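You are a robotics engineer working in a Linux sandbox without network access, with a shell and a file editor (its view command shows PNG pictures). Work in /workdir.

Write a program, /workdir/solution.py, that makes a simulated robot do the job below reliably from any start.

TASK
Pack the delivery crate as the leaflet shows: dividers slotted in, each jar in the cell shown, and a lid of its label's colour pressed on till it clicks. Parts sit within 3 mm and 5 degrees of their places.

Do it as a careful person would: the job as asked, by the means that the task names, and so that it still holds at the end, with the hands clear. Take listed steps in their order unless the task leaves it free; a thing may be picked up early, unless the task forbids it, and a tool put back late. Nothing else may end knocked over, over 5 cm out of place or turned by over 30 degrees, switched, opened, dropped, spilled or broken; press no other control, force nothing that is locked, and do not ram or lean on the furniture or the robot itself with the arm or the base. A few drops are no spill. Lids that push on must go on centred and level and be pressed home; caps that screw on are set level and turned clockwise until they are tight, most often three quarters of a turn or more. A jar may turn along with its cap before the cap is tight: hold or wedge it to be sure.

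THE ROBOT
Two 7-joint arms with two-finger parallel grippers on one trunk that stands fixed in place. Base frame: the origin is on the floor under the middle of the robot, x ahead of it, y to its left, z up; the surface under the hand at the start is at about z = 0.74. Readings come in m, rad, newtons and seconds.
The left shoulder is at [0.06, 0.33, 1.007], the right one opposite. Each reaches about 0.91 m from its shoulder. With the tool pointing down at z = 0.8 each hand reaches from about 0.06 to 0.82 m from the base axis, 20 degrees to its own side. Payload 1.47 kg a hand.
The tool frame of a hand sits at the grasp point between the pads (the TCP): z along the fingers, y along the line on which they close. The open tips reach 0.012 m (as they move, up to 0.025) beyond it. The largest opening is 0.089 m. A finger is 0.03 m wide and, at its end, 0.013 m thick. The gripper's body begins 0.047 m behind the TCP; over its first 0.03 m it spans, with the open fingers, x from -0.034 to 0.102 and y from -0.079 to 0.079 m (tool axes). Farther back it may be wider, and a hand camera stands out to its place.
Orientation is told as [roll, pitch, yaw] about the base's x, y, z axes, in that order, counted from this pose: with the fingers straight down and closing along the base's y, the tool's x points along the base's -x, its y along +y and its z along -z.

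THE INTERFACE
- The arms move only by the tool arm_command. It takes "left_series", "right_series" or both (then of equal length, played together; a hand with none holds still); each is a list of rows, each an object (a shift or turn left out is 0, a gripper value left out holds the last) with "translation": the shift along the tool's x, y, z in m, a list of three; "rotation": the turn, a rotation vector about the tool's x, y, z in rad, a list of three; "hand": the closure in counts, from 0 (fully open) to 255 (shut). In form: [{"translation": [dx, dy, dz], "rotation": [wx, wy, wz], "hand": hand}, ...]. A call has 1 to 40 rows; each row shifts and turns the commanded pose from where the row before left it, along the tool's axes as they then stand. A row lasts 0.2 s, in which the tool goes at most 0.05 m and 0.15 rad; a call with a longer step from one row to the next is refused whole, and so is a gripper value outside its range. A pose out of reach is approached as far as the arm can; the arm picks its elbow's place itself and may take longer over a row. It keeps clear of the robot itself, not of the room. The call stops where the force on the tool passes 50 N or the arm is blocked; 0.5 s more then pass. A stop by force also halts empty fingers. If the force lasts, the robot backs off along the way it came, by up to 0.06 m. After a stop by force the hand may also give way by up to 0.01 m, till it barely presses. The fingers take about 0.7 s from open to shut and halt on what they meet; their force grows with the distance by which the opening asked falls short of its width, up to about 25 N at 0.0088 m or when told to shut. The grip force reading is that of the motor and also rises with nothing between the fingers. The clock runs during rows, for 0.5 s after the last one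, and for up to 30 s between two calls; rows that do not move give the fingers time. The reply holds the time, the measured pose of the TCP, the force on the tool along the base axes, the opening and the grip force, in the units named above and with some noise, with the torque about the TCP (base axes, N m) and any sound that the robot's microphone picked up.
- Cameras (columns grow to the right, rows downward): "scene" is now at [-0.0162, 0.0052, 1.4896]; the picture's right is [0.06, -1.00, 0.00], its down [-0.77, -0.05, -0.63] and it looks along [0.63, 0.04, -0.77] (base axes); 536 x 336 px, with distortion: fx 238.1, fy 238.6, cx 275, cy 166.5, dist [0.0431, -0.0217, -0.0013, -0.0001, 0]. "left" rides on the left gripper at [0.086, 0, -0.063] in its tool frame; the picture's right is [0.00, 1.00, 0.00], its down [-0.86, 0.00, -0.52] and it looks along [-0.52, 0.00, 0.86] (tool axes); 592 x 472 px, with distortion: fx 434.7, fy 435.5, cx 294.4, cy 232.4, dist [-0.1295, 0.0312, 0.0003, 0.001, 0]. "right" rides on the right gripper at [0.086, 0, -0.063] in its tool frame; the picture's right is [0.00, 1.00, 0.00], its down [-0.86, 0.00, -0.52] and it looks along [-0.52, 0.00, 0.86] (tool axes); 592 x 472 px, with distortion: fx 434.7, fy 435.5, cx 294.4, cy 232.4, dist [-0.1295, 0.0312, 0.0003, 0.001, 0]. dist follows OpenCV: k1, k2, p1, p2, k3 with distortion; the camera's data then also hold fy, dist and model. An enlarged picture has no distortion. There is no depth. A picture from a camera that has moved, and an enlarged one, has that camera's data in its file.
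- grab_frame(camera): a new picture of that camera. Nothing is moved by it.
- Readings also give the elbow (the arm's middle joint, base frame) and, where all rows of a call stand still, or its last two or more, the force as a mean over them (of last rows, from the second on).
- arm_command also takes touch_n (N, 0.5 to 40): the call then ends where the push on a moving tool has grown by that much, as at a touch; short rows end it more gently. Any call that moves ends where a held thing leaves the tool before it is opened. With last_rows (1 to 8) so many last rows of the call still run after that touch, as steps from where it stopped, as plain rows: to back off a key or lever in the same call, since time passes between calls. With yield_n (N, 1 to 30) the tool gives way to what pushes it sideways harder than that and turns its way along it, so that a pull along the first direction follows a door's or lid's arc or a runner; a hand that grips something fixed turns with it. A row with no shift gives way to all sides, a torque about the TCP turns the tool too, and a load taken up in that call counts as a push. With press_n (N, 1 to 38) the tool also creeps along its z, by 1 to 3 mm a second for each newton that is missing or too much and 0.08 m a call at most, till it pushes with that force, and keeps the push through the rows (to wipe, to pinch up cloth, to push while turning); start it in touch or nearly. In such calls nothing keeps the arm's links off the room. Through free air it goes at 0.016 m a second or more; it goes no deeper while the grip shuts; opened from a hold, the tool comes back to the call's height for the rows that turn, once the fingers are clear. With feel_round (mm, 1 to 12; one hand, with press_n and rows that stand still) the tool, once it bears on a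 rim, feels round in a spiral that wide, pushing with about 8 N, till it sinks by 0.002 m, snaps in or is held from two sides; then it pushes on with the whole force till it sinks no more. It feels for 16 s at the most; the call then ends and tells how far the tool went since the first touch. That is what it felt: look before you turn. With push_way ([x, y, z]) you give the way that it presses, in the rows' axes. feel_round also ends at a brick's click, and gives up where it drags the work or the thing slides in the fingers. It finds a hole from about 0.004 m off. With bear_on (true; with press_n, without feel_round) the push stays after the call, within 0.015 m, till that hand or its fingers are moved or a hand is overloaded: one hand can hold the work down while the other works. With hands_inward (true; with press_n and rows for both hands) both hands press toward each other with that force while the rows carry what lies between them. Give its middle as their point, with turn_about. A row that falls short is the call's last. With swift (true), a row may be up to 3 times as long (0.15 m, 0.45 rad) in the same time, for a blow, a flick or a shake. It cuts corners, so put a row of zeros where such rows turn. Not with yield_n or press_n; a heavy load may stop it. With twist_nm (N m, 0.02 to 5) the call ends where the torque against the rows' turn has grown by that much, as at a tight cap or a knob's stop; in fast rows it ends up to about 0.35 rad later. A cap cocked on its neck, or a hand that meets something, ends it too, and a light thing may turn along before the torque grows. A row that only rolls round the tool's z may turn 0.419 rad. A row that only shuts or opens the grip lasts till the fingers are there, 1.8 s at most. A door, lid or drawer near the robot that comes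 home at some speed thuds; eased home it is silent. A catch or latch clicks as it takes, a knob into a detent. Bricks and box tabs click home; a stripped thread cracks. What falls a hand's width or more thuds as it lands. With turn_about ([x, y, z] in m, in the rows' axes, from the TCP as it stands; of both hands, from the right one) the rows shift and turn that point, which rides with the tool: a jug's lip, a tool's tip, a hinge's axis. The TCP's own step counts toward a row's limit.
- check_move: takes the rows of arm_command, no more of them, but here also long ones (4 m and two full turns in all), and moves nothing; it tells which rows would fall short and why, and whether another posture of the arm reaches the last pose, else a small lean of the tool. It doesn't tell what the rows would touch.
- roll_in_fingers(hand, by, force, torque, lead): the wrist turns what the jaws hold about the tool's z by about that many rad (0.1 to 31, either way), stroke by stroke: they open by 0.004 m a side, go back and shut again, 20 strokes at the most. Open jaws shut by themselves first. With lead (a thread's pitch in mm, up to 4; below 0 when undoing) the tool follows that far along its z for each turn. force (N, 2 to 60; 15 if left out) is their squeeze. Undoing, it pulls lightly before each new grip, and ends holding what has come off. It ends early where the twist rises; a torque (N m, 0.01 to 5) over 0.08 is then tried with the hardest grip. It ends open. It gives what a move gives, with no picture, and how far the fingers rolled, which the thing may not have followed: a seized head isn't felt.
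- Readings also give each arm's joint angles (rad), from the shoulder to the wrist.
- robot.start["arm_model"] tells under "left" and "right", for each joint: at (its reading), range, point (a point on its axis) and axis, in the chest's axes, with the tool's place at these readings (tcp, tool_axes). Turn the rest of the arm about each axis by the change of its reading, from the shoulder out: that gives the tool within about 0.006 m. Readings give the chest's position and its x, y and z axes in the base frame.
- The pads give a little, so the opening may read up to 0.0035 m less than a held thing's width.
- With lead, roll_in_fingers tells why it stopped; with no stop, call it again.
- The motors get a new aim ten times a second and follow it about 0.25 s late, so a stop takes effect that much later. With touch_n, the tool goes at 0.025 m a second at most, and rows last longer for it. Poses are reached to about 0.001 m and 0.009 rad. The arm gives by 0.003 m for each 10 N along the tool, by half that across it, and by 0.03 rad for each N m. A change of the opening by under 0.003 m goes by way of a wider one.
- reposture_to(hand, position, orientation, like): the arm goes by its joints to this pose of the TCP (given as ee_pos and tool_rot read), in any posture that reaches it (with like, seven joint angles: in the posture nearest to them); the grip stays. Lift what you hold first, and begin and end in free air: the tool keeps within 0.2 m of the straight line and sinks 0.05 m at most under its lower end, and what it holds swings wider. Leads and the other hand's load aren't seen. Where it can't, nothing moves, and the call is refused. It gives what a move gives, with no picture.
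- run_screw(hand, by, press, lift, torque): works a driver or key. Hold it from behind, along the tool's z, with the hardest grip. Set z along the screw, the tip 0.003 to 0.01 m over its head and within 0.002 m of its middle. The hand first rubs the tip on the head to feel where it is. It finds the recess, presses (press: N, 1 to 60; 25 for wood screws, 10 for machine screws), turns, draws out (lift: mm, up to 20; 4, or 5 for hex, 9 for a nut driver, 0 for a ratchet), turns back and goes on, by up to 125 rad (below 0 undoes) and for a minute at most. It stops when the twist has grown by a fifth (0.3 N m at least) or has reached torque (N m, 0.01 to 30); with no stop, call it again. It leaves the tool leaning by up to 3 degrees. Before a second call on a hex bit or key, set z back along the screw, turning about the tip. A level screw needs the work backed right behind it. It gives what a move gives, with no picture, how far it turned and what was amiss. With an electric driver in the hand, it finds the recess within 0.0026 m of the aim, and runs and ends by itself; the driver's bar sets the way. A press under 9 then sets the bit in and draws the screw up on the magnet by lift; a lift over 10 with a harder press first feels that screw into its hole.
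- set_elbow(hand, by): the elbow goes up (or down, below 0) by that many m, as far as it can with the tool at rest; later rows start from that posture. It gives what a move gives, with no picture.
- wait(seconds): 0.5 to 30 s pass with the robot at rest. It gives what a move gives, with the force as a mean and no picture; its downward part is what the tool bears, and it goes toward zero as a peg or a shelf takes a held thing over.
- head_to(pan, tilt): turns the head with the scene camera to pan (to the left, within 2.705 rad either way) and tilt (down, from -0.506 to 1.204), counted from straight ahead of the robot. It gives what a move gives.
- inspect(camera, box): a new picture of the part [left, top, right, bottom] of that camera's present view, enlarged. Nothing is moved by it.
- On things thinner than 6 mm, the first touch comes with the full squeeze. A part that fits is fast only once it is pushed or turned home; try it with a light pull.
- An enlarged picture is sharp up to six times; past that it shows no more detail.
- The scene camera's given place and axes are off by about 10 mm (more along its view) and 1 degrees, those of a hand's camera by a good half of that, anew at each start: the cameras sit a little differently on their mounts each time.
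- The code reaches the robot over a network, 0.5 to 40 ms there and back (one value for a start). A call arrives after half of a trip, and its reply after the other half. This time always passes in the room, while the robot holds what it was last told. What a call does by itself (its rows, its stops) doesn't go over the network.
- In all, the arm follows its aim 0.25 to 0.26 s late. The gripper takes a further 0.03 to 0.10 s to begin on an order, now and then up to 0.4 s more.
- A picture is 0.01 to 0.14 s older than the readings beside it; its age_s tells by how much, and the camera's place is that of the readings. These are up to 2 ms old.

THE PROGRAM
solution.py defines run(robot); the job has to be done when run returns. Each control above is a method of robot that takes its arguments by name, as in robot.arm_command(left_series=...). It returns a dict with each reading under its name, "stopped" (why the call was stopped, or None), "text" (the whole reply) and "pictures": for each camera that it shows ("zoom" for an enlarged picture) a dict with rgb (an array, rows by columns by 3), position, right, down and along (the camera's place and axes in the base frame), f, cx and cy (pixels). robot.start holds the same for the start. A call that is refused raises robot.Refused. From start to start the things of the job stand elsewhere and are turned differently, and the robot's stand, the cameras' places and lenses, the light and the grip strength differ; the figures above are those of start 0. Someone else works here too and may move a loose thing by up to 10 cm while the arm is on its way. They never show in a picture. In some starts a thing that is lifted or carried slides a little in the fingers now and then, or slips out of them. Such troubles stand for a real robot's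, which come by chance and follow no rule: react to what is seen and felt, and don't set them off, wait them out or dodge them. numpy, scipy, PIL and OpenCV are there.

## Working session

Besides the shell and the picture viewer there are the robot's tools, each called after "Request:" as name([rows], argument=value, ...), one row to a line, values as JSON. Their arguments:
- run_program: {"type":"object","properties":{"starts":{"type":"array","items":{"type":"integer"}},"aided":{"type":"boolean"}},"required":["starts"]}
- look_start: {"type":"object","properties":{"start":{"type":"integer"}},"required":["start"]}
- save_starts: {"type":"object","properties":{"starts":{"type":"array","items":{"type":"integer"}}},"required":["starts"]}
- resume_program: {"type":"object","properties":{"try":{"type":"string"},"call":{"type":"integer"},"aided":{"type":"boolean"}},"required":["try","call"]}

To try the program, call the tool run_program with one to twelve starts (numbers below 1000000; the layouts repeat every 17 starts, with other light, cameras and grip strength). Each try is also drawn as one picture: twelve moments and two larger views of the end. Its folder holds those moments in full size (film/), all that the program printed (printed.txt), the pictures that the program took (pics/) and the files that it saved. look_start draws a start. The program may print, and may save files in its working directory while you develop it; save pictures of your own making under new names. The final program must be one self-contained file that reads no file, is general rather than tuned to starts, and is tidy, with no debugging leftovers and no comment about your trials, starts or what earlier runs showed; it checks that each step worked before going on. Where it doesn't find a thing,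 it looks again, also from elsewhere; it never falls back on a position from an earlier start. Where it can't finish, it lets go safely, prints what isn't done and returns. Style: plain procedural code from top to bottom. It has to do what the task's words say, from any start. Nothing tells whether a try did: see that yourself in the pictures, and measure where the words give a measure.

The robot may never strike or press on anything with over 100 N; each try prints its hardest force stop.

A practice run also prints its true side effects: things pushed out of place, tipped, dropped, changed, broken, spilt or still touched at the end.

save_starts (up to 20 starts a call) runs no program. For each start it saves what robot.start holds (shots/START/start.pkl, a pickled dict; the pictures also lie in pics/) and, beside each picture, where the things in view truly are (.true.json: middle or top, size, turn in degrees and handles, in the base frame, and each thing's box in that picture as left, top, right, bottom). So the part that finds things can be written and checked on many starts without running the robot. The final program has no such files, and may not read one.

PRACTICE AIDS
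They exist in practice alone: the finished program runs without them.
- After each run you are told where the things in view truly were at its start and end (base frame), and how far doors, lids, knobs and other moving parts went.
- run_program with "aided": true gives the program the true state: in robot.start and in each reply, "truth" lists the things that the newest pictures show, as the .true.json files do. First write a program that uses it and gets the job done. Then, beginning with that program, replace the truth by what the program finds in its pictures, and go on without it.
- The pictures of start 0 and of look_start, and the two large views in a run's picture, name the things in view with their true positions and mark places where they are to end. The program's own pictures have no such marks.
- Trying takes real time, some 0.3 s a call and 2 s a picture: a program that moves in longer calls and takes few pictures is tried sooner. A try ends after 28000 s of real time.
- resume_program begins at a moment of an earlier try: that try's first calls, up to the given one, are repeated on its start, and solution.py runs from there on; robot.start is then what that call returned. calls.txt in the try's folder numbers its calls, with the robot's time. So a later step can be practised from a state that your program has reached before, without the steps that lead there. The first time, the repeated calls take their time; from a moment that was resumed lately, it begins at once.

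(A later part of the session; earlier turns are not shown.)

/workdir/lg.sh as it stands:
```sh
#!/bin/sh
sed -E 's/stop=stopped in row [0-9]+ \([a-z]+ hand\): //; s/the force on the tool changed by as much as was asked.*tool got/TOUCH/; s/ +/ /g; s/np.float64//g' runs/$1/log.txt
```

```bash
    held = known["held"] and known["held"]["thing"]
    known["things"] = [thing for thing in known["things"] if thing["kind"] not in ROUND or "place" in thing or thing is held]
    crate = known["crate"]["pose"]
    blockers = solids(None) + [box(crate, (-CRATE_L / 2, -CRATE_W / 2, 0), (CRATE_L / 2, CRATE_W / 2, CRATE_FLOOR + 0.002))]
    for kind in ROUND:
        for score, colour, pose in find_round(views, kind, TABLE + TRAY_FLOOR / 2, blockers):
            same = [thing for thing in things_of(kind) if thing["colour"] == colour]
            log('  found', kind, colour, '%.2f' % score, six(pose)[:2], len(same))  #dev
            if len(same) < 2 and all(apart(pose, thing["pose"]) > 0.04 for thing in things_of(*ROUND) if thing is not held):
                known["things"].append({"kind": kind, "colour": colour, "pose": pose})
                blockers += round_boxes(kind, pose) if kind == "jar" else []


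E
cat > src/65_survey.py <<'E'
# ---------------------------------------------------------------- looking round

def middle_zoom(robot, y=0.0):
    return zoom(robot, (0.33, y - 0.27, TABLE), (0.80, y + 0.27, TABLE + 0.04))


def side_zoom(robot, hand):
    return zoom(robot, (0.38, 0.0, TABLE), (0.95, SIDE[hand] * 0.65, TABLE + 0.06))


def crate_zoom(robot):
    middle = known["crate"]["pose"][:3, 3]
    return zoom(robot, middle - (0.12, 0.165, 0), middle + (0.1, 0.165, 0.12))


def look_from(robot, hand, tool):
    travel(robot, hand, tool)
    play(robot, hand, rest(2))
    return look(robot, hand)


def measure_crate(robot, attempt):
    """Finds the crate and which way it faces, and sets the cameras right by looking at it from several sides."""
    known['tag'] = 'zc'  #dev
    first = middle_zoom(robot, (0, -0.12, 0.12)[attempt % 3])
    crate, share = find_crate(first)
    if share < 0.6:
        raise Trouble("the crate is not in sight")
    views = []
    known['tag'] = 'cal'  #dev
    for hand in SIDE:
        for yaw, lean, distance, x, y in ((90, 0, 0.33, 0, 0.03), (180, 0, 0.28, 0.045, -0.03), (180, 0, 0.28, -0.045, 0.03),
                                          (270, 0, 0.33, 0, 0), (200, 30, 0.27, 0, 0)):
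            tool = viewpoint(hand, crate[:3, 3] + (x, SIDE[hand] * y, CRATE_H), yaw, lean, distance)
            while stretch(hand, tool) > 0.635:
                tool = shifted(tool, (-0.007, SIDE[hand] * 0.007, 0))
            views.append(look_from(robot, hand, tool))
        park(robot, hand)
    known['tag'] = 'zc'  #dev
    views.append(middle_zoom(robot, crate[1, 3]))
    if apart(find_crate(views[-1])[0], crate) > 0.004:
        raise Trouble("the crate was moved while it was being measured")
    crate, shares = calibrate(views, crate)
    log('cal', six(crate), np.array(shares))  #dev
    if np.median(shares) < 0.7:
        raise Trouble("the cameras do not agree about the crate")
    known["crate"]["pose"] = max((crate, crate @ flat(0, 0, 0, np.pi)), key=lambda pose: dots_on_front(views, pose))
    log('dots', dots_on_front(views, crate), dots_on_front(views, crate @ flat(0, 0, 0, np.pi)))  #dev


def read_leaflet(robot, attempt):
    """Reads from the leaflet's plan which colour goes into which cell."""
    known['tag'] = 'zf'  #dev
    if attempt == 0:
        found = find_plan(zoom(robot, (0.80, -0.30, TABLE), (0.98, 0.26, 0.98)))
    else:
        hand = "right" if attempt % 2 else "left"
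        found = find_plan(look_from(robot, hand, viewpoint(hand, np.array([0.86, 0.05 * attempt - 0.15, 0.78]), 170, 52, 0.33)))
        park(robot, hand)
    if found is None:
        raise Trouble("the leaflet's plan cannot be read")
    known["plan"] = found[0]
    known["things"].append({"kind": "leaflet", "pose": found[1]})
    log('plan', found[0], six(found[1]))  #dev


def find_dividers(robot, attempt):
    """Finds the four dividers in their rack."""
    known['tag'] = 'zc'  #dev
    rack, share = find_rack(middle_zoom(robot, known["crate"]["pose"][1, 3] + (0, -0.12, 0.12)[attempt % 3]))
    log('rack', six(rack), share)  #dev
    if share < 0.5:
        raise Trouble("the dividers are not in sight")
    known["things"] += [{"kind": kind, "pose": pose} for kind, pose in rack_places(rack)]


def survey(robot, attempt):
    """Finds the crate and every loose part anew; with each attempt the hands look from other places."""
    for hand in SIDE:
        park(robot, hand)
    known['tag'] = 'zc'  #dev
    views = [middle_zoom(robot, known["crate"]["pose"][1, 3])]
    seek_crate(views[0])
    if known["held"]:
        return
    for thing in loose("long divider", None) + loose("short divider", None):
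        seek_divider(views[0], thing)
    known['tag'] = 'zs'  #dev
    views += [side_zoom(robot, hand) for hand in SIDE]
    known['tag'] = 'side'  #dev
    for hand in SIDE:
        for x, y, yaw, lean in (((0.52, 0.36, 90, 0), (0.70, 0.30, 90, 0)), ((0.50, 0.30, 180, 0), (0.76, 0.25, 170, 50)),
                                ((0.55, 0.25, 270, 0), (0.72, 0.05, 135, 40)))[attempt % 3]:
            views.append(look_from(robot, hand, viewpoint(hand, np.array([x, SIDE[hand] * y, 0.78]), yaw, lean, 0.36)))
        park(robot, hand)
    note_round(views)


def free_spots(robot):
    """Poses on open, even ground among the known things, the roomiest first."""
    places = np.array([thing["pose"][:3, 3] for thing in things_of("crate", "long divider", "short divider", *ROUND)])
    known["extent"] = np.vstack([known["extent"], places])
    grid, cell = level_grid((0.3, -0.65), (0.85, 0.65), 0.002, TABLE + TRAY_FLOOR / 2), 0.002
    free = np.zeros(grid.shape[:2], bool)
    for hand in SIDE:
        borders, seen = find_borders(side_zoom(robot, hand), grid, solids(None))
        free |= seen & ~ndimage.binary_opening(borders, np.ones((2, 2)))
    room = ndimage.distance_transform_edt(free) * cell
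    room *= ((grid > known["extent"].min(0)) & (grid < known["extent"].max(0)))[..., :2].all(-1)
    room *= (np.abs(apply(inverse(known["crate"]["pose"]), grid)[..., :2]) > (CRATE_L / 2, CRATE_W / 2)).any(-1)
    peaks = np.argwhere((room == ndimage.maximum_filter(room, 15)) & (room > 0.034))
    return [frame(grid[row, column]) for row, column in sorted(peaks, key=lambda peak: -room[tuple(peak)])]


E
cat > src/70_steps.py <<'E'
# ---------------------------------------------------------------- handling

def examine(robot, hand, thing, yaw):
    """The picture of a thing from a hand's camera, which goes to a good place for it."""
    tool = choose_viewpoint(hand, thing, yaw)
    if tool is None:
        raise Trouble(f"the {thing['kind']} is out of reach")
    set_opening(robot, hand, 0.089)
    return look_from(robot, hand, tool)


def grip(robot, hand, thing, tool):
    """Closes the fingers on a standing thing, after a last look at it from just above."""
    kind, grasp = KINDS[thing["kind"]], inverse(upright(thing["pose"])) @ tool
    log('grasp', thing["kind"], thing.get("colour"), hand, six(tool)[:3], 'lean %.0f yaw %.0f' % (np.linalg.norm(tip_and_yaw(hand, tool)[0]) / DEG, tip_and_yaw(hand, tool)[1] / DEG))  #dev
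    travel(robot, hand, shifted(tool, UP * RISE))
    set_opening(robot, hand, kind["take"])
    touched = feel_to(robot, hand, tool[:3, 3] + UP * 0.045, 2, 0.005)
    known['tag'] = 'hover'  #dev
    if thing["kind"] != "jar" or tool[2, 2] < -0.9:
        refit_thing([look(robot, hand)], thing, 0.006)
    tool = upright(thing["pose"]) @ grasp
    settle(robot, hand, shifted(tool, UP * 0.042), 0.001, 2)
    touched = touched or lower(robot, hand, tool[2, 3] + 0.012, 2, 0.004) or lower(robot, hand, tool[2, 3], 2, 0.0015)
    if touched and tool_of(hand)[2, 3] > tool[2, 3] + 0.003:
        tips = apply(tool_of(hand), [(0, s * (kind["take"] / 2 + 0.007), finger_reach(kind["take"])) for s in (-1, 1)])
        known["borders"] = np.vstack([known["borders"], tips])
        raise Trouble("the fingers met something")
    width = set_opening(robot, hand, 0)
    log('  shut', diff(tool_of(hand), tool)[:3], touched, st(hand))  #dev
    if not -0.005 < width - kind["width"] < 0.003:
        raise Trouble(f"the fingers did not close on the {thing['kind']}")
    hold = inverse(tool_of(hand)) @ thing["pose"]
    up = unit(hold[:3, 2] * (1, 0, 1))
    known["held"] = {"hand": hand, "thing": thing, "from": upright(thing["pose"]),
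                     "hold": frame(hold[:3, 3] * (1, 0, 1), np.c_[np.cross((0, 1, 0), up), (0, 1, 0), up])}


def pick(robot, kind, colour, goal):
    """Lifts a loose thing of a kind and colour, if possible with a grasp that can put it at the goal."""
    def grasp_for(thing):
        merit, hand, tool = choose_grasp(thing, goal)
        if hand is None:
            merit, hand, tool = choose_grasp(thing)
            merit -= 0.02
        return merit - 0.03 * sum(apart(thing["pose"], pose) < 0.02 for pose in known["tried"]), hand, tool, thing

    things = loose(kind, colour)
    if not things:
        raise Trouble(f"no loose {kind} for it is in sight")
    _, hand, tool, thing = max(map(grasp_for, things), key=lambda option: option[0])
    if hand is not None:
        known["tried"].append(thing["pose"])
        known['tag'] = 'view'  #dev
        view = examine(robot, hand, thing, tip_and_yaw(hand, tool)[1])
        refit_thing([view], thing)
        if kind == "lid":
            note_borders(view, thing)
        _, hand, tool, _ = grasp_for(thing)
    if hand is None:
        raise Trouble(f"there is no way to grip the {kind}")
    grip(robot, hand, thing, tool)
    known["tried"].pop()
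    lift(robot, hand, RISE)
    return thing


def note_borders(view, lid):
    """Notes the rims and borders round a lid, on which a finger could come down."""
    middle = lid["pose"][:3, 3]
    grid = level_grid(middle - 0.07, middle + 0.07, 0.0015, TABLE + 0.008)
    borders, _ = find_borders(view, grid, round_boxes("lid", lid["pose"]))
    borders &= np.linalg.norm(grid[..., :2] - middle[:2], axis=-1) > LID_R + 0.012
    known["borders"] = np.vstack([known["borders"], grid[::2, ::2][borders[::2, ::2]] + UP * 0.004])


def carry(robot, goal):
    """Carries the held thing to above a goal, and returns the turn with which it is to be set there."""
    tool = choose_placing(goal)
    if tool is None:
        raise Trouble("there is no room for the hand")
    travel(robot, known["held"]["hand"], shifted(tool, UP * goal_rise(goal)))
    return inverse(goal) @ tool @ known["held"]["hold"]


def tool_for(pose):
    """The tool pose at which the held thing has a pose."""
    return pose @ inverse(known["held"]["hold"])


def let_go(robot, place=None):
    """Opens the fingers, notes the thing as packed if it has reached its place, and lifts the hand clear."""
    hand, thing = known["held"]["hand"], known["held"]["thing"]
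    thing["pose"], known["held"] = upright(held_pose()), None
    if place is not None:
        thing["place"], thing["pose"][2, 3] = place, TABLE + place[2, 3]
    set_opening(robot, hand, KINDS[thing["kind"]]["leave"])
    lift(robot, hand, goal_rise(thing["pose"]) + 0.005)


def set_down(robot, tool, doubt):
    """Lowers the held thing till it stands; the ground must be met within the doubt of the tool's height."""
    hand = known["held"]["hand"]
    early = lower(robot, hand, tool[2, 3] + doubt + 0.002, 2, 0.004)
    if not early:
        settle(robot, hand, shifted(tool, UP * (doubt + 0.002)))
    stands = not early and lower(robot, hand, tool[2, 3] - doubt, 3, 0.001)
    log('  down', diff(tool_of(hand), tool), early, stands, st(hand)[-60:])  #dev
    if not stands:
        raise Trouble("it did not come to stand where it should")


def set_aside(robot, goal):
    """Stands the held thing on a free spot from where it can be taken to the goal with another grasp."""
    hand, thing = known["held"]["hand"], known["held"]["thing"]
    for one in SIDE:
        park(robot, one)
    known['tag'] = 'free'  #dev
    for spot in free_spots(robot):
        thing["pose"] = spot
        if choose_placing(spot) is not None and choose_grasp(thing, goal)[1] is not None:
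            log('aside', six(spot))  #dev
            tool = tool_for(spot @ carry(robot, spot))
            set_down(robot, tool, 0.012)
            let_go(robot)
            thing["pose"][2, 3] = spot[2, 3]
            return
    raise Trouble(f"the {hand} hand finds no spot to set the {thing['kind']} down")


def slot_in(robot, place):
    """Lowers the held divider into its slots; where it catches, it is measured again and tried a little aside."""
    hand, thing, crate = known["held"]["hand"], known["held"]["thing"], known["crate"]
    along = 0.0
    for aside in (0, 0.0005, -0.0005, 0, 0.001, -0.001):
        # In front of the crate the scene camera sees it side-on, with nothing of its own colour behind it.
        show = shifted(crate["pose"], (-0.115, 0, 0.058))
        move(robot, hand, tool_for(show @ carry(robot, show)))
        known['tag'] = 'faceon'  #dev
        views = [look(robot, hand), zoom(robot, show[:3, 3] - (0.04, 0.165, 0.02), show[:3, 3] + (0.16, 0.165, 0.0))]
        refit_held(views)
        lift(robot, hand, 0.05)
        turn = carry(robot, crate["pose"] @ place)
        entry = (CRATE_H - CRATE_FLOOR if thing["kind"] == "long divider" else HIGH) + 0.0025
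        feel_to(robot, hand, tool_for(crate["pose"] @ place @ turn)[:3, 3] + UP * (entry + 0.008), 2, 0.005)
        known['tag'] = 'over'  #dev
        refit_crate([look(robot, hand), crate_zoom(robot)])
        # A short divider has to meet the long one's notch as well as its own slots.
        play_of = [(inverse(crate["pose"]) @ other["pose"])[:3, 3] * (0.4, 0.4, 0) for other in things_of("long divider") if other is not thing]
        tool = tool_for(crate["pose"] @ shifted(place, np.clip(sum(play_of, np.zeros(3)), -0.0004, 0.0004)) @ turn @ frame((along, aside, 0)))
        settle(robot, hand, shifted(tool, UP * entry))
        log('  try', along, aside, diff(tool_of(hand), tool))  #dev
        for height, force in ((0.038, 2), (0.024, 2.5), (0.016, 2.5), (0.005, 4)):
            caught = all(lower(robot, hand, tool[2, 3] + height, force, 0.0012) for _ in range(2))
            play(robot, hand, rest(4))
            twist = known["reading"][hand + "_torque"] @ held_pose()[:3, 1]
            log('   at', height, diff(tool_of(hand), tool)[:3], caught, '%.2f' % twist, st(hand)[10:45])  #dev
            if caught or abs(twist) > 0.12:
                along += 0.0005 * np.sign(twist) * (abs(twist) > 0.12)
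                break
        else:
            stands = lower(robot, hand, tool[2, 3] - 0.004, 6, 0.001)
            log('   floor', diff(tool_of(hand), tool)[:3], stands)  #dev
            if stands and tool_of(hand)[2, 3] < tool[2, 3] + 0.003:
                return let_go(robot, place)
        lift(robot, hand, tool[2, 3] + 0.1 - tool_of(hand)[2, 3])
    raise Trouble("the divider did not go into its slots")


def stand_in(robot, place):
    """Stands the held jar in the middle of its cell."""
    hand, crate = known["held"]["hand"], known["crate"]
    turn = carry(robot, crate["pose"] @ place)
    known['tag'] = 'over'  #dev
    views = [crate_zoom(robot), look(robot, hand)]
    refit_held(views)
    refit_crate(views)
    tool = tool_for(crate["pose"] @ place @ turn)
    move(robot, hand, shifted(tool, UP * 0.1))
    if lower(robot, hand, tool[2, 3] + 0.052, 2, 0.005):
        raise Trouble("something is in the jar's way")
    known['tag'] = 'near'  #dev
    refit_crate([look(robot, hand), crate_zoom(robot)])
    tool = tool_for(crate["pose"] @ place @ turn)
    settle(robot, hand, shifted(tool, UP * 0.05), 0.001, 2)
    set_down(robot, tool, 0.005)
    let_go(robot, place)


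def press_on(robot, place):
    """Sets the held lid level on the middle of its jar and presses it home."""
    hand = known["held"]["hand"]
    jar = next(jar for jar in things_of("jar") if "place" in jar and apart(jar["place"], place) < 0.01)
    seat = frame(UP * LID_SEAT)
    turn = carry(robot, jar["pose"] @ seat)
    known['tag'] = 'over'  #dev
    views = [crate_zoom(robot), look(robot, hand)]
    refit_held(views[1:])
    refit_crate(views)
    refit_thing(views[::-1], jar, 0.006)
    tool = tool_for(jar["pose"] @ seat @ turn)
    settle(robot, hand, shifted(tool, UP * 0.03), 0.001, 1)
    if lower(robot, hand, tool[2, 3] + 0.017, 2, 0.003):
        raise Trouble("something is in the lid's way")
    settle(robot, hand, shifted(tool, UP * 0.016))
    known["heard"] = ""
    for force in (2, 12, 24):
        lower(robot, hand, tool[2, 3] - 0.012, force, 0.001)
        log('  press', force, diff(tool_of(hand), tool), st(hand)[-60:])  #dev
        if force > 2 and "snap" in known["heard"]:
            return let_go(robot, place)
        if tool_of(hand)[2, 3] > tool[2, 3] + 0.006:
            break
    raise Trouble("the lid did not click")


def confirm(robot, hand, thing):
    """Measures a packed thing in its place, and eases it over if it is not well within its limits."""
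    for last in (False, False, True):
        known['tag'] = 'after'  #dev
        views = [examine(robot, hand, thing, tip_and_yaw(hand, tool_of(hand))[1]), crate_zoom(robot)]
        refit_crate(views)
        refit_thing(views, thing)
        far, angle = misplacement(thing)
        log('PLACED', thing["kind"], thing.get("colour"), six(inverse(known["crate"]["pose"] @ thing["place"]) @ thing["pose"])[:5], '%.1f %.1f' % (far * 1e3, angle / DEG))  #dev
        if far < (0.003 if last else 0.002) and angle < 3 * DEG:
            return
        _, hand, tool = choose_grasp(thing, known["crate"]["pose"] @ thing["place"])
        if last or hand is None:
            break
        grip(robot, hand, thing, tool)
        goal = flat(*(known["crate"]["pose"] @ thing["place"])[:3, 3], yaw_of(held_pose()))
        if thing["kind"] not in ROUND:
            goal = goal @ flat(0, 0, 0, wrap(yaw_of(known["crate"]["pose"] @ thing["place"]) - yaw_of(goal), np.pi))
        lift(robot, hand, 0.005)
        set_down(robot, tool_for(goal), 0.003)
        let_go(robot, thing["place"])
    raise Trouble(f"the {thing['kind']} does not sit in its place")


E
cat > src/80_run.py <<'E'
# ---------------------------------------------------------------- the job

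def back_off(robot):
    """After a step that failed, opens empty fingers that are shut and lifts the hands over everything."""
    for hand in SIDE:
        holds = known["held"] and known["held"]["hand"] == hand
        lowest = held_pose()[2, 3] if holds else tool_of(hand)[2, 3] - 0.025
        width = known["reading"][hand + "_width"]
        if not holds and known["reading"][hand + "_grip_force"] > 10:
            set_opening(robot, hand, width + 0.012)
        if lowest < TABLE + RISE - 0.01:
            lift(robot, hand, TABLE + RISE - lowest)


def keep_trying(robot, step, tries):
    """Does a step till it works; it is told how often it has failed."""
    for attempt in range(tries):
        try:
            if attempt:
                back_off(robot)
            return step(robot, attempt)
        except Trouble as trouble:
            log('TROUBLE', trouble, known["reading"]["stopped"], known["heard"][-20:])  #dev
            reason = trouble
    raise reason


def pack(robot, attempt, kind, colour, place):
    """Brings one part to its place in the crate and makes sure that it sits there."""
    if attempt:
        survey(robot, attempt - 1)
    thing = next((thing for thing in things_of(kind) if thing.get("place") is place), None)
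    if thing is None:
        goal = known["crate"]["pose"] @ place
        for _ in range(3):
            thing = known["held"]["thing"] if known["held"] else pick(robot, kind, colour, goal)
            if choose_placing(goal) is not None or kind not in ROUND:
                break
            set_aside(robot, goal)
        else:
            raise Trouble("no grasp reaches its place")
        known["hand"] = known["held"]["hand"]
        {"jar": stand_in, "lid": press_on}.get(kind, slot_in)(robot, place)
    confirm(robot, known["hand"], thing)


def leaflet_steps():
    """The parts in the leaflet's order, as (name, kind, colour, place in the crate)."""
    steps = [("the long divider", "long divider", None, flat(0, 0, CRATE_FLOOR))]
    steps += [(f"short divider {k + 1}", "short divider", None, flat((k - 1) * PITCH, 0, CRATE_FLOOR, np.pi / 2)) for k in range(3)]
    for row, name in enumerate(("back", "front")):
        cells = [(known["plan"][4 * row + k], flat((k - 1.5) * PITCH, (0.5 - row) * PITCH, CRATE_FLOOR)) for k in range(4)]
        # Each hand begins with the cell farthest from it: the jars come from the left, the lids from the right.
        cells.sort(key=lambda cell: (known["crate"]["pose"] @ cell[1])[1, 3])
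        steps += [(f"the {name} row's {colour} jar", "jar", colour, place) for colour, place in cells]
        steps += [(f"the {name} row's {colour} lid", "lid", colour, shifted(place, UP * LID_SEAT)) for colour, place in cells[::-1]]
    return steps


def check_all(robot, attempt):
    """Looks over the packed crate once more, and sees to every lid that is not plainly in its place."""
    survey_hand = known["hand"]
    for hand in SIDE:
        park(robot, hand)
    seek_crate(middle_zoom(robot, known["crate"]["pose"][1, 3]))
    known['tag'] = 'end'  #dev
    view = crate_zoom(robot)
    refit_crate([view])
    for lid in [lid for lid in things_of("lid") if "place" in lid]:
        refit_thing([view], lid)
        log('FINAL', lid["colour"], six(inverse(known["crate"]["pose"] @ lid["place"]) @ lid["pose"])[:3])  #dev
        if misplacement(lid)[0] > 0.0022:
            confirm(robot, survey_hand, lid)


def withdraw(robot, attempt):
    """Puts back what is still held and parks both hands."""
    back_off(robot)
    if known["held"]:
        hand, origin = known["held"]["hand"], known["held"]["from"]
        if attempt == 0:
            origin = origin @ carry(robot, origin)
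        lower(robot, hand, tool_for(origin)[2, 3] - 0.02, 3, 0.002)
        let_go(robot)
    for hand in SIDE:
        park(robot, hand)


def run(robot):
    robot = Spy(robot)  #dev
    crate = {"kind": "crate", "pose": np.eye(4)}
    known.update(reading=robot.start, heard="", held=None, hand="right", crate=crate, things=[crate], tried=[],
                 borders=np.zeros((0, 3)), extent=np.zeros((0, 3)), offset={hand: np.zeros(6) for hand in SIDE},
                 mount={camera: np.zeros(6) for camera in ("left", "right", "scene")})
    for camera in known["mount"]:
        known["scene"] = make_view(robot.start["pictures"][camera], camera, robot.start)
    to_do = ["the dividers", "the jars", "the lids"]
    try:
        keep_trying(robot, withdraw, 2)
        for step in (measure_crate, read_leaflet, find_dividers, survey):
            keep_trying(robot, step, 5)
        steps = leaflet_steps()
        to_do = [step[0] for step in steps] + ["the last check"]
        for _, kind, colour, place in steps:
            checkpoint(len(to_do))  #dev
            keep_trying(robot, functools.partial(pack, kind=kind, colour=colour, place=place), 7)
            to_do.pop(0)
        keep_trying(robot, check_all, 3)
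        print("The crate is packed.")
    except Trouble as trouble:
        print(f"Stopped because {trouble}. Not done: {', '.join(to_do)}.")
    finally:  #dev
        dump()  #dev
    try:
        keep_trying(robot, withdraw, 3)
    except Trouble as trouble:
        print(f"The hands are not parked because {trouble}.")
E
sed -i 's/^import itertools/import functools\nimport itertools/' src/10_base.py
cat > build.sh <<'E'
#!/bin/sh
# ./build.sh [extra main]  = dev build;  ./build.sh final = without the dev lines
cd /workdir
if [ "$1" = final ]; then cat src/*.py | grep -v '#dev$' > solution.py; else cat src/*.py dev.py $1 > solution.py; fi
python3 -m py_compile solution.py
E
python3 - <<'E'
s=open('/workdir/dev.py').read()
s=s.replace("    open('state_%s_%d.pkl' % (name, NC[0]), 'wb').write(snap())","    STATES[NC[0]] = (name, snap())").replace("SHOTS = []","SHOTS = []; STATES = {}").replace("    pickle.dump(SHOTS, open('shots.pkl', 'wb'))","    pickle.dump(SHOTS, open('shots.pkl', 'wb')); pickle.dump(STATES, open('states.pkl', 'wb'))")
s=s.replace("            return o\n","""            if 'truth' in o and n in ('inspect', 'grab_frame'): TRUTH[0] = o['truth']
            return o
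""").replace("NC = [0]","NC = [0]; TRUTH = [None]").replace("known.get('tag'), snap()))","known.get('tag'), snap(), TRUTH[0], NC[0]))")
open('/workdir/dev.py','w').write(s)
s=open('/workdir/lo.py').read()
s=s.replace("V.append(v)","v['truth']=s[5] if len(s)>5 else None; v['call']=s[6] if len(s)>6 else None; V.append(v)")
open('/workdir/lo.py','w').write(s)
E
./build.sh; cat > t21.py <<'E'
from lo import *
for st in range(17):
    T=truth(st); P=lambda t,z=None:flat(*t['centre'][:2],t['foot_top_z'][0],t['yaw']*DEG)
    crate={'kind':'crate','pose':P(T[0])}
    known.update(crate=crate,things=[crate],held=None,tried=[],borders=np.zeros((0,3)),plan='yellow red green blue green yellow blue red'.split())
    for t in T[1:]:
        n=t['name']; d={'kind':n if 'divider' in n else 'lid' if 'lid' in n else 'jar','pose':P(t)}
        if 'divider' not in n: d['colour']=n.split()[0]
        known['things'].append(d)
    out=[]; t0=time.time()
    for name,kind,colour,place in leaflet_steps():
        goal=crate['pose']@place; L=loose(kind,colour)
        if not L: L=[{'kind':kind,'colour':colour,'pose':flat(0.55,-0.33 if kind=='lid' else 0.6,.744)}]; known['things']+=L
        m,h,tool,th=max([choose_grasp(x,goal)+(x,) for x in L],key=lambda o:o[0]); r=''
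        if h is None: m,h,tool,th=max([choose_grasp(x)+(x,) for x in L],key=lambda o:o[0]); r='RELAY'
        if h is None: out.append('NONE')
        else: out.append('%s%s%.0f'%(r,h[0],np.linalg.norm(tip_and_yaw(h,tool)[0])/DEG)+('' if choose_viewpoint(h,th,tip_and_yaw(h,tool)[1]) is not None else 'NOVIEW'))
        th['pose']=goal; th['place']=place
    print(st,six(crate['pose'])[[0,1,5]],len(T),' '.join(out),'%.0fs'%(time.time()-t0))
E
python3 t21.py
```

```text
0 [499. -60. -90.] 16 r0 r0 r5 r30 l0 l0 l0 l0 r0 r0 r0 r0 l0 l0 l0 l5 r0 r0 r0 r0 15s
1 [520. -50. -90.] 16 r0 r0 r0 r20 l0 l0 l0 l0 r0 r0 r0 r0 l0 l0 l5 RELAYl30 r0 r0 r0 r0 15s
2 [509.  -9. -91.] 16 l0 l0 l5 l20 l0 l0 l0 l0 r0 r0 r0 r0 l0 l0 l0 RELAYl45 r0 r0 r0 r0 12s
3 [505.  39. -88.] 16 l0 l0 l5 l30 l0 l0 l0 l0 r0 r10 r0 r0 l0 l0 l0 l5 r0 r0 r0 r0 13s
4 [520. -50. -90.] 16 r0 r0 r5 r25 l0 l0 l0 l0 r0 r5 r0 r0 l0 l0 l25 l0 r0 r0 r0 r0 15s
5 [467.  40. -88.] 16 l0 l0 l0 l0 l0 l0 l0 l0 r0 r10 r0 r0 l0 l0 l25 l10 r0 r0 r0 r0 13s
6 [520.  50. -90.] 16 l0 l0 l0 l15 l0 l0 l0 l0 r0 r0 r0 r0 l15 l0 l0 l0 r0 r0 r0 r0 12s
7 [525.  43. -96.] 16 l0 l0 l5 l30 l0 l0 l0 l0 r0 r0 r10 r0 l0 l0 l15 l0 r0 r0 r0 r0 12s
8 [470.   0. -90.] 16 l0 l0 l0 l5 l0 l0 l0 l0 r0 r0 r0 r0 l0 l0 l10 l0 r0 r0 r0 r0 17s
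9 [518. -59. -90.] 16 r0 r0 r5 r30 l5 l0 l0 l0 r0 r15 r0 r0 l0 l0 l10 l25 r0 r0 r0 r0 16s
10 [ 457. -103.  -97.] 16 r0 r0 r0 r0 r0 l0 l0 l0 r0 r0 r0 r0 l0 l0 l0 l0 r0 r0 r0 r0 16s
11 [484.  35. -91.] 16 l0 l0 l0 l0 l0 l0 l0 l0 r0 r0 r0 r0 l0 l0 l0 l0 r0 r0 r0 r0 17s
12 [513. -54. -91.] 16 r0 r0 r5 r35 l0 l0 l0 l0 r0 r15 r0 r0 l0 l25 l0 l0 r0 r0 r0 r0 15s
13 [448. -62. -88.] 16 r0 r0 r0 r0 l0 l0 l0 l0 r0 r5 r0 r0 l0 l0 l0 l0 r0 r0 r0 r0 15s
14 [499.  17.  89.] 16 l0 r0 l5 l20 l0 l0 l0 l0 r0 r0 r0 r0 l0 l10 l0 l0 r0 r0 r0 r0 13s
15 [494. -56. -89.] 16 r0 r0 r5 r30 l0 l0 l0 l0 r0 r5 r0 r0 l0 l5 l0 l0 r0 r0 r0 r0 15s
16 [453.  -1. -87.] 16 l0 l0 r0 r10 l0 l0 l0 l0 r0 r0 r0 r0 l0 l0 l0 l0 r0 r0 r0 r0 15s
```

Request:
run_program(starts=[18,20,31], aided=true)

```text
start 18: the program ran to its end; ended at 951 s after 559 calls; force stops 0; side effects: none; picture: runs/013_start18/film.png
truly, at the start (base frame, m): delivery crate middle [0.52, -0.05, 0.759], turned -90.0 degrees; long divider middle [0.638, -0.045, 0.767], turned -93.0 degrees; short divider middle [0.674, -0.047, 0.767], turned -93.0 degrees; short divider middle [0.71, -0.049, 0.767], turned -93.0 degrees; short divider middle [0.746, -0.051, 0.767], turned -93.0 degrees; yellow label jar middle [0.737, 0.171, 0.783], turned 13.0 degrees; red label jar middle [0.48, 0.343, 0.783], turned -117.0 degrees; green label jar middle [0.812, 0.011, 0.779], turned -168.0 degrees; blue label jar middle [0.469, 0.185, 0.783], turned 88.0 degrees; green label jar middle [0.684, 0.277, 0.783], turned -101.0 degrees; yellow label jar middle [0.7, 0.368, 0.783], turned 126.0 degrees; blue label jar middle [0.51, 0.48, 0.779], turned 140.0 degrees; red label jar middle [0.685, 0.473, 0.779], turned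 -23.0 degrees; yellow jar lid middle [0.494, -0.432, 0.751], turned -85.0 degrees; red jar lid middle [0.747, -0.186, 0.747], turned 57.0 degrees; green jar lid middle [0.726, -0.4, 0.751], turned 27.0 degrees
truly, at the end (base frame, m): delivery crate middle [0.52, -0.05, 0.759], turned -90.0 degrees; long divider middle [0.52, -0.05, 0.769], turned -90.0 degrees; short divider middle [0.52, 0.021, 0.769], turned -180.0 degrees; short divider middle [0.52, -0.05, 0.769], turned 180.0 degrees; short divider middle [0.519, -0.12, 0.769], turned 180.0 degrees; yellow label jar middle [0.737, 0.171, 0.783], turned 13.0 degrees; red label jar middle [0.554, -0.013, 0.787], turned -117.0 degrees; green label jar middle [0.812, 0.011, 0.779], turned -168.0 degrees; blue label jar middle [0.555, -0.155, 0.787], turned 62.0 degrees; green label jar middle [0.554, -0.085, 0.787], turned -101.0 degrees; yellow label jar middle [0.555, 0.056, 0.787], turned 94.0 degrees; blue label jar middle [0.51, 0.48, 0.779], turned 140.0 degrees; red label jar middle [0.685, 0.473, 0.779], turned -23.0 degrees; yellow jar lid middle [0.555, 0.056, 0.822], turned -57.0 degrees; red jar lid middle [0.747, -0.186, 0.747], turned 57.0 degrees; green jar lid middle [0.726, -0.4, 0.751], turned 27.0 degrees
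Stopped because the crate is not where it was. Not done: the back row's red lid, the back row's green lid, the back row's blue lid, the front row's red jar, the front row's blue jar, the front row's yellow jar, the front row's green jar, the front row's green lid, the front row's yellow lid, the front row's blue lid, the front row's red lid, the last check.

start 20: the program ran to its end; ended at 1001 s after 575 calls; force stops 0; side effects: none; picture: runs/013_start20/film.png
truly, at the start (base frame, m): delivery crate middle [0.505, 0.039, 0.759], turned -88.0 degrees; long divider middle [0.646, 0.05, 0.767], turned -90.0 degrees; short divider middle [0.682, 0.05, 0.767], turned -90.0 degrees; short divider middle [0.718, 0.05, 0.767], turned -90.0 degrees; short divider middle [0.754, 0.05, 0.767], turned -90.0 degrees; yellow label jar middle [0.6, 0.365, 0.783], turned -115.0 degrees; red label jar middle [0.46, 0.562, 0.779], turned 63.0 degrees; green label jar middle [0.759, 0.197, 0.779], turned 177.0 degrees; blue label jar middle [0.505, 0.269, 0.783], turned 125.0 degrees; green label jar middle [0.644, 0.453, 0.783], turned 8.0 degrees; yellow label jar middle [0.722, 0.281, 0.783], turned 21.0 degrees; blue label jar middle [0.6, 0.281, 0.783], turned -115.0 degrees; red label jar middle [0.569, 0.465, 0.783], turned -173.0 degrees; yellow jar lid middle [0.627, -0.493, 0.747], turned 52.0 degrees; red jar lid middle [0.76, -0.08, 0.747], turned -81.0 degrees; green jar lid middle [0.689, -0.366, 0.751], turned 18.0 degrees
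truly, at the end (base frame, m): delivery crate middle [0.505, 0.04, 0.759], turned -88.0 degrees; long divider middle [0.504, 0.041, 0.769], turned -88.0 degrees; short divider middle [0.512, 0.04, 0.769], turned -88.0 degrees; short divider middle [0.716, 0.05, 0.767], turned -90.0 degrees; short divider middle [0.753, 0.05, 0.767], turned -90.0 degrees; yellow label jar middle [0.6, 0.365, 0.783], turned -115.0 degrees; red label jar middle [0.46, 0.562, 0.779], turned 63.0 degrees; green label jar middle [0.759, 0.197, 0.779], turned 177.0 degrees; blue label jar middle [0.505, 0.269, 0.783], turned 125.0 degrees; green label jar middle [0.644, 0.453, 0.783], turned 8.0 degrees; yellow label jar middle [0.722, 0.281, 0.783], turned 21.0 degrees; blue label jar middle [0.6, 0.281, 0.783], turned -115.0 degrees; red label jar middle [0.569, 0.465, 0.783], turned -173.0 degrees; yellow jar lid middle [0.627, -0.493, 0.747], turned 52.0 degrees; red jar lid middle [0.76, -0.08, 0.747], turned -81.0 degrees; green jar lid middle [0.689, -0.366, 0.751], turned 18.0 degrees
Stopped because the left arm did not arrive: it fell short. Not done: short divider 1, short divider 2, short divider 3, the back row's blue jar, the back row's green jar, the back row's red jar, the back row's yellow jar, the back row's yellow lid, the back row's red lid, the back row's green lid, the back row's blue lid, the front row's red jar, the front row's blue jar, the front row's yellow jar, the front row's green jar, the front row's green lid, the front row's yellow lid, the front row's blue lid, the front row's red lid, the last check.

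start 31: the program ran to its end; ended at 305 s after 190 calls; force stops 0; side effects: none; picture: runs/013_start31/film.png
truly, at the start (base frame, m): delivery crate middle [0.499, 0.017, 0.759], turned 89.0 degrees; long divider middle [0.638, 0.007, 0.767], turned -85.0 degrees; short divider middle [0.673, 0.01, 0.767], turned -85.0 degrees; short divider middle [0.709, 0.013, 0.767], turned -85.0 degrees; short divider middle [0.745, 0.016, 0.767], turned -85.0 degrees; yellow label jar middle [0.593, 0.347, 0.783], turned -163.0 degrees; red label jar middle [0.5, 0.399, 0.783], turned -90.0 degrees; green label jar middle [0.681, 0.209, 0.783], turned 163.0 degrees; blue label jar middle [0.737, 0.327, 0.783], turned 128.0 degrees; green label jar middle [0.596, 0.482, 0.779], turned 152.0 degrees; yellow label jar middle [0.76, 0.138, 0.779], turned -78.0 degrees; blue label jar middle [0.591, 0.218, 0.783], turned -64.0 degrees; red label jar middle [0.479, 0.28, 0.783], turned 66.0 degrees; yellow jar lid middle [0.5, -0.315, 0.751], turned -90.0 degrees; red jar lid middle [0.7, -0.231, 0.751], turned -90.0 degrees; green jar lid middle [0.646, -0.449, 0.752], turned 0.0 degrees
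truly, at the end (base frame, m): delivery crate middle [0.499, 0.017, 0.759], turned 89.0 degrees; long divider middle [0.638, 0.007, 0.767], turned -85.0 degrees; short divider middle [0.673, 0.01, 0.767], turned -85.0 degrees; short divider middle [0.709, 0.013, 0.767], turned -85.0 degrees; short divider middle [0.745, 0.016, 0.767], turned -85.0 degrees; yellow label jar middle [0.593, 0.347, 0.783], turned -163.0 degrees; red label jar middle [0.5, 0.399, 0.783], turned -90.0 degrees; green label jar middle [0.681, 0.209, 0.783], turned 163.0 degrees; blue label jar middle [0.737, 0.327, 0.783], turned 128.0 degrees; green label jar middle [0.596, 0.482, 0.779], turned 152.0 degrees; yellow label jar middle [0.76, 0.138, 0.779], turned -78.0 degrees; blue label jar middle [0.591, 0.218, 0.783], turned -64.0 degrees; red label jar middle [0.479, 0.28, 0.783], turned 66.0 degrees; yellow jar lid middle [0.5, -0.315, 0.751], turned -90.0 degrees; red jar lid middle [0.7, -0.231, 0.751], turned -90.0 degrees; green jar lid middle [0.646, -0.449, 0.752], turned 0.0 degrees
Stopped because the crate was moved while it was being measured. Not done: the dividers, the jars, the lids.
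```

```bash
cd /workdir && ./lg.sh 013_start31 | head -8; ./lg.sh 013_start20 | grep -v -E "   at|found" | cut -c1-150 | head -70; echo; ./lg.sh 013_start18 | grep -v -E "   at| found" | cut -c1-150 | tail -52
```

```text
 61.9 #37 short [-0.42 -4.74 -2.52 0.13 0.43 0.05] [0.468, -0.916, -0.744, 2.29, -0.567, 1.616, -1.639]
 64.8 #40 TROUBLE the crate was moved while it was being measured None 
 96.3 #57 short [-2.2 -0.49 6.07 0.13 -0.18 0.23] [0.459, -0.925, -0.71, 2.283, -0.552, 1.634, -1.628]
 124.5 #77 TROUBLE the crate was moved while it was being measured None 
 135.7 #79 short [ 4.89 0.74 -2.6 0.13 0.1 -0.06] [0.302, 0.3, 0.391, 1.545, -0.117, 1.321, -0.867]
 185.1 #115 TROUBLE the crate was moved while it was being measured None 
 221.4 #134 short [-3.78 2.75 2.02 -0.1 0.03 -0.13] [0.019, 0.492, 0.911, 1.428, -0.389, 1.41, -0.634]
 243.8 #151 short [-4.17 1.21 -3.08 0.11 -0.02 0.02] [0.895, -1.304, -0.782, 2.257, -0.815, 1.939, -1.3]
 62.9 #37 short [-4.28 1.93 -3.12 0.03 0.03 -0.07] [0.806, -1.22, -0.787, 2.271, -0.764, 1.859, -1.363]
 65.9 #40 cal [503.75 39.1 739.91 0. 0. -87.65] [0.95 0.93 0.98 0.88 0.8 0.94 0.97 0.99 0.93 0.96 0.98]
 65.9 #40 dots 0.5449681 0.12106776
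 65.9 #41 plan ['yellow', 'red', 'green', 'blue', 'green', 'yellow', 'blue', 'red'] [881.82 139.42 742. -22.6 23.43 -89.86]
 65.9 #42 rack [645.72 49.75 745.89 0.06 0.02 -89.97] 0.9840848806366048
 65.9 #43 crate [ 0.12 -0.06 0.02] [0.97]
 65.9 #43 thing long divider [-0. -0.12 -0.01 0. -0.02 -0.06] [0.91] z 745.9
 65.9 #43 thing short divider [ 0.1 -0.68 -0. 0. -0. 0.01] [0.88] z 745.9
 65.9 #43 thing short divider [ 0. 0.13 0. -0. -0. 0.02] [1.] z 745.9
 65.9 #43 thing short divider [-0.02 0. 0. 0. -0. -0.01] [1.] z 745.9
 96.7 #52 short [ 3.22 -4.6 1.46 0.1 -0.2 -0.12] [-0.674, -0.597, 0.017, 2.334, 0.009, 1.401, -2.234]
 108.9 #61 short [ 2.87 0.39 -5.26 -0.01 0.02 0.33] [-0.243, -0.623, -0.314, 2.342, -0.183, 1.403, -2.046]
 140.4 #65 short [ 0.12 6.31 2.83 -0.04 -0.21 0.39] [0.262, 0.887, 0.695, 0.909, -0.703, 1.595, -1.028]
 144.1 #69 thing long divider [-0.65 -0.57 -0.05 -0.01 -0.07 -0. ] [0.95] z 745.8
 144.1 #69 grasp long divider None left [645.07 49.07 786.83] lean 0 yaw 90
 151.0 #73 thing long divider [ 0.05 0.73 0.07 0. 0.01 -0.21] [0.63] z 745.9
 158.0 #77 shut [-0.32 0.59 1.57] False stop=None F=[0.13, 0.09, 0.9] T=[0.0, -0.01, 0.01] w=6.1 g=27 
 164.4 #82 held [-0.74 0.42 0.31 -0.08 0.66 -0.32] [0.8 0.95]
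 171.7 #87 crate [-0.03 -0.07 -0.05] [0.88 0.98]
 173.4 #89 try 0.0 0 [ 0.04 0.33 32.46 -0.23 -0.17 0.08]
 174.8 #90 at 0.038 [ 0.04 0.13 32.56] False 0.01 F=[-0.26, -0.24, -0.47] T=[-0.01, 0
 179.6 #93 at 0.024 [ 0.04 0.63 25.16] False -0.00 F=[-0.08, 0.01, -0.47] T=[0.0, 0.01
 183.3 #95 at 0.016 [-0.06 0.83 16.26] False -0.04 F=[-0.33, 0.19, -0.34] T=[0.04, 0.0
 187.4 #97 at 0.005 [-0.06 0.63 3.36] False -0.04 F=[-0.54, -0.02, -0.29] T=[0.04, 0.
 189.8 #98 floor [0.74 0.63 0.36] False
 195.2 #103 held [-0.56 -0.23 0.1 -0.01 0.12 0.03] [0.78 0.98]
 202.6 #108 crate [0.02 0.33 0.15] [0.86 0.99]
 203.6 #109 try 0.0 0.0005 [ 0.18 0.16 32.9 0.21 0.07 -0.11]
 205.0 #110 at 0.038 [ 0.08 0.26 32.8 ] False 0.01 F=[-0.05, -0.17, -0.31] T=[-0.01, 0
 208.7 #112 at 0.024 [ 0.18 0.16 23.9 ] False -0.01 F=[0.35, 0.13, -0.55] T=[0.01, -0.0
 213.2 #115 at 0.016 [-0.02 -0.24 16.9 ] False -0.06 F=[0.55, 0.24, -0.33] T=[0.06, -0.0
 217.3 #117 at 0.005 [0.38 0.16 5.1 ] False 0.04 F=[0.23, -0.21, -0.3] T=[-0.04, -0.
 219.6 #118 floor [-0.02 0.46 0.1 ] True
 227.8 #125 crate [ 0.36 -0.06 -0.04] [0.94 0.96]
 227.8 #125 thing long divider [-0.4 0.2 0.35 -0.33 -0.22 -0.17] [0.75 0.99] z 748.4
 227.8 #125 PLACED long divider None [-0.5 -0.84 0.44 -0.52 -0.33] 1.1 0.4
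 232.7 #129 thing short divider [-0.73 -0.72 -0.06 -0. -0.07 -0.13] [0.89] z 745.8
 232.7 #129 grasp short divider None left [681.14 82.37 788.85] lean 0 yaw 90
 240.1 #133 thing short divider [-0.24 0.32 0.02 0. 0.05 0.01] [0.89] z 745.9
 247.2 #137 shut [ 0.28 -0.01 -0.61] False stop=None F=[0.08, -0.16, -0.17] T=[0.01, 0.02, -0.01] w=5.9 g=27 
 252.6 #139 SLIP short divider [388.79 41.6 851.2 -0.43 -0.43 92.62] the held thing left the tool; the commanded pose is now the measured one F=[-1.52
 252.6 #139 TROUBLE it slipped out of the fingers stopped in row 10 (left hand): the held thing left the tool; the commanded pose is now the measured 
 257.5 #142 crate [-0.18 0.2 0.08] [0.99]
 257.5 #142 thing short divider [-1.9 -0.04 -0.02 0. -0.02 -0.18] [0.59] z 745.9
 257.5 #142 thing short divider [ 0.63 0.04 0.01 0. -0. 0. ] [1.] z 745.9
 257.5 #142 thing short divider [-0.28 -0.02 -0. 0. -0. -0. ] [1.] z 745.9
 269.6 #151 short [ 5.04 -1.46 1.81 -0.04 0.04 -0.06] [-0.124, -0.641, -0.389, 2.313, -0.23, 1.438, -1.983]
 316.3 #164 thing short divider [ 1.46 2.64 0.02 -0. 0.02 0.17] [0.29] z 745.9
 316.3 #164 TROUBLE the short divider is not where it was None thud
 320.6 #166 crate [ 0.07 -0.03 0. ] [0.99]
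 320.6 #166 thing short divider [ 0.67 -0.06 0.01 0. -0. -0.17] [0.57] z 745.9
 320.6 #166 thing short divider [ 0.13 -0.03 0. -0. -0.01 0. ] [1.] z 745.9
 320.6 #166 thing short divider [ 0.11 -0.02 0. 0. -0. -0. ] [1.] z 745.9
 345.5 #182 short [-2.72 2.03 -3.73 0.33 -0.49 -0.13] [-0.515, -0.613, -0.12, 2.356, -0.059, 1.391, -2.169]
 379.9 #186 short [-5.43 -0.75 2.96 0.17 -0.17 -0.15] [0.459, 0.845, 0.173, 0.88, -0.346, 1.388, -1.731]
 383.1 #190 thing short divider [-0.6 -0.29 -0.07 -0.01 -0.1 -0.1 ] [0.92] z 745.9
 383.1 #190 grasp short divider None left [716.9 84.82 790.07] lean 5 yaw 90
 391.4 #194 thing short divider [-0.12 -0.3 -0. 0. 0.01 -0.03] [1.] z 745.9
 398.7 #198 shut [-0.1 -0.18 1.02] False stop=None F=[0.08, 0.01, 0.09] T=[0.04, -0.05, 0.01] w=6.1 g=27 
 405.6 #203 held [ 1.83 0.5 -5.14 -0.01 -4.68 -0.04] [0.82 0.94]
 414.3 #208 crate [-0.02 -0.12 -0.04] [0.92 0.97]
 416.9 #211 try 0.0 0 [-0.37 0.33 44.37 -0.35 0.11 -0.14]
 420.8 #214 at 0.038 [-0.57 0.03 42.77] True 0.07 F=[-0.09, 0.17, 0.85] T=[0.01, -0.0
 427.9 #219 held [ 0.2 -0.05 0.49 0.01 -1.31 0.08] [0.81 0.97]
 436.4 #224 crate [0.01 0.08 0.01] [0.87 0.97]
 437.4 #225 try 0.0 0.0005 [-0.31 0.2 44.81 0.06 -0.11 -0.09]
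 441.4 #228 at 0.038 [ 0.19 -0.2 42.71] True 0.02 F=[-0.01, -0.39, 0.47] T=[-0.01, -0
 448.5 #233 slid? [ 4.42 -0.11 -7.76 -0.02 -8.89 0.01] [0.73 0.93] against [0.58 0.53]
 448.5 #233 held [ 4.42 -0.11 -7.76 -0.02 -8.89 0.01] [0.73 0.93]
 461.0 #238 crate [-0.17 0.22 0. ] [0.94 0.99]

 808.4 #485 thing lid [-0.8 -0.48 0.04 -0. -0. 0. ] [0.82 1. ] z 815.0
 808.4 #485 PLACED lid yellow [-0.61 0.57 0.13 -0. -0. ] 0.8 2.9
 817.6 #489 thing lid [ 2.47 -0.42 -0.9 0.7 -1.06 0. ] [0.95] z 741.1
 817.6 #489 grasp lid red right [ 581.47 -592.42 764.6 ] lean 0 yaw -135
 824.9 #493 thing lid [-0.02 -0.44 -0.09 -0.13 0.33 0. ] [0.95] z 741.0
 831.7 #497 shut [-0.63 -0.23 0.9 ] False stop=None F=[0.14, -0.11, 0.0] T=[0.03, 0.05, 0.01] w=54.8 g=27 
 838.5 #501 held [-0.3 0.01 -0.35 -0. -1.02 -0. ] [0.79]
 838.5 #501 crate [-0.04 -0.2 -0.04] [0.87 0.57]
 838.5 #501 thing jar [ 0.21 1.32 0.01 0. -0. 0. ] [0.94 0.64] z 748.0
 846.4 #505 press 2 [-0.3 -0.18 1.52 -0.17 -0.05 0.12] , -0.8] T=[0.01, -0.02, -0.01] w=54.8 g=28 {'heard': 'snap'}
 849.0 #506 press 12 [ 0.4 0.62 1.12 -0.05 -0.36 0.12] tool got F=[0.8, 0.1, 0.4] T=[0.05, 0.0, -0.03] w=54.8 g=28 
 856.6 #513 crate [-0.14 0.64 0.04] [0.86 0.67]
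 856.6 #513 thing lid [-0.48 -1.9 0.03 -0. 0. 0. ] [0.68 0.61] z 814.7
 856.6 #513 PLACED lid red [ 0.64 0.63 0.28 -0. -0. ] 0.9 8.6
 856.6 #513 grasp lid red right [554.45 -15. 838.2 ] lean 0 yaw -90
 866.6 #517 thing lid [ 0.07 -0.1 0.01 0. 0. -0. ] [0.74] z 814.7
 873.9 #521 shut [ 0.89 0.47 -0.68] False stop=None F=[0.02, 0.11, 0.18] T=[-0.01, 0.0, 0.0] w=54.8 g=27 
 878.9 #525 down [ 0.7 -0.15 0.19 -0. -0.05 0. ] False True got F=[-0.3, 0.0, -0.2] T=[-0.02, -0.02, -0.04] w=54.8 g=28 
 890.4 #532 crate [-0.49 1.19 0.09] [0.66 0.7 ]
 890.4 #532 thing lid [ 1.92 1.43 0.01 0. -0. -0. ] [0.53 0.38] z 814.0
 890.4 #532 PLACED lid red [-1.24 2.56 0.58 -0. 0. ] 2.9 14.8
 890.4 #532 grasp lid red right [555.27 -12.64 837.51] lean 0 yaw -127
 904.3 #536 thing lid [-1.67 -2.96 0. 0. 0. 0. ] [0.51] z 814.0
 911.1 #540 shut [-0.91 -0.16 0.24] False stop=None F=[-0.14, 0.02, 0.0] T=[0.03, 0.02, -0.01] w=54.7 g=28 
 916.0 #544 down [-0.33 -0.1 0.59 -0.17 -0.22 -0. ] False True tool got F=[0.1, 0.1, 0.1] T=[0.01, 0.01, 0.02] w=54.7 g=28 
 926.9 #551 crate [-1.18 3.43 0.04] [0.7 0.71]
 926.9 #551 thing lid [ 0. 0. 0. -0. -0. -0.] [0. 0.] z 812.0
 926.9 #551 TROUBLE the lid is not where it was None snap
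 934.6 #554 crate [-2.48 3.79 -0.16] [0.56]
 934.6 #554 CRATE NOW [519.45 -49.32 740. -0. 0. -90.02]
 934.6 #554 crate [-8.6 2.33 -0.04] [0.54]
 934.6 #554 TROUBLE the crate is not where it was None snap
 934.6 #555 crate [-8.61 3.31 -0.04] [0.58]
 934.6 #555 CRATE NOW [519.37 -49.35 740. 0. 0. -90.02]
 934.6 #555 crate [0.63 4.05 0.09] [0.39]
 934.6 #555 TROUBLE the crate is not where it was None snap
 934.6 #556 crate [0.78 4.01 0.2 ] [0.45]
 934.6 #556 CRATE NOW [519.37 -49.35 740. 0. -0. -90.02]
 934.6 #556 crate [ 2.8 0.16 -0.56] [0.31]
 934.6 #556 TROUBLE the crate is not where it was None snap
 934.6 #557 crate [-1.48 0.22 -0.97] [0.4]
 934.6 #557 CRATE NOW [519.34 -49.36 740. 0. -0. -90.02]
 934.6 #557 crate [0. 0. 0.] [0.]
 934.6 #557 TROUBLE the crate is not where it was None snap
 934.6 #558 crate [0. 0. 0.] [0.]
 934.6 #558 CRATE NOW [519.32 -49.35 740. -0. -0. -90.02]
 934.6 #558 crate [ 0. 0. -0.] [0.]
 934.6 #558 TROUBLE the crate is not where it was None snap
 934.6 #559 crate [ 0. 0. -0.] [0.]
 934.6 #559 CRATE NOW [519.33 -49.36 740. 0. -0. -90.02]
 934.6 #559 crate [ 0. 0. -0.] [0.]
 934.6 #559 TROUBLE the crate is not where it was None snap
```

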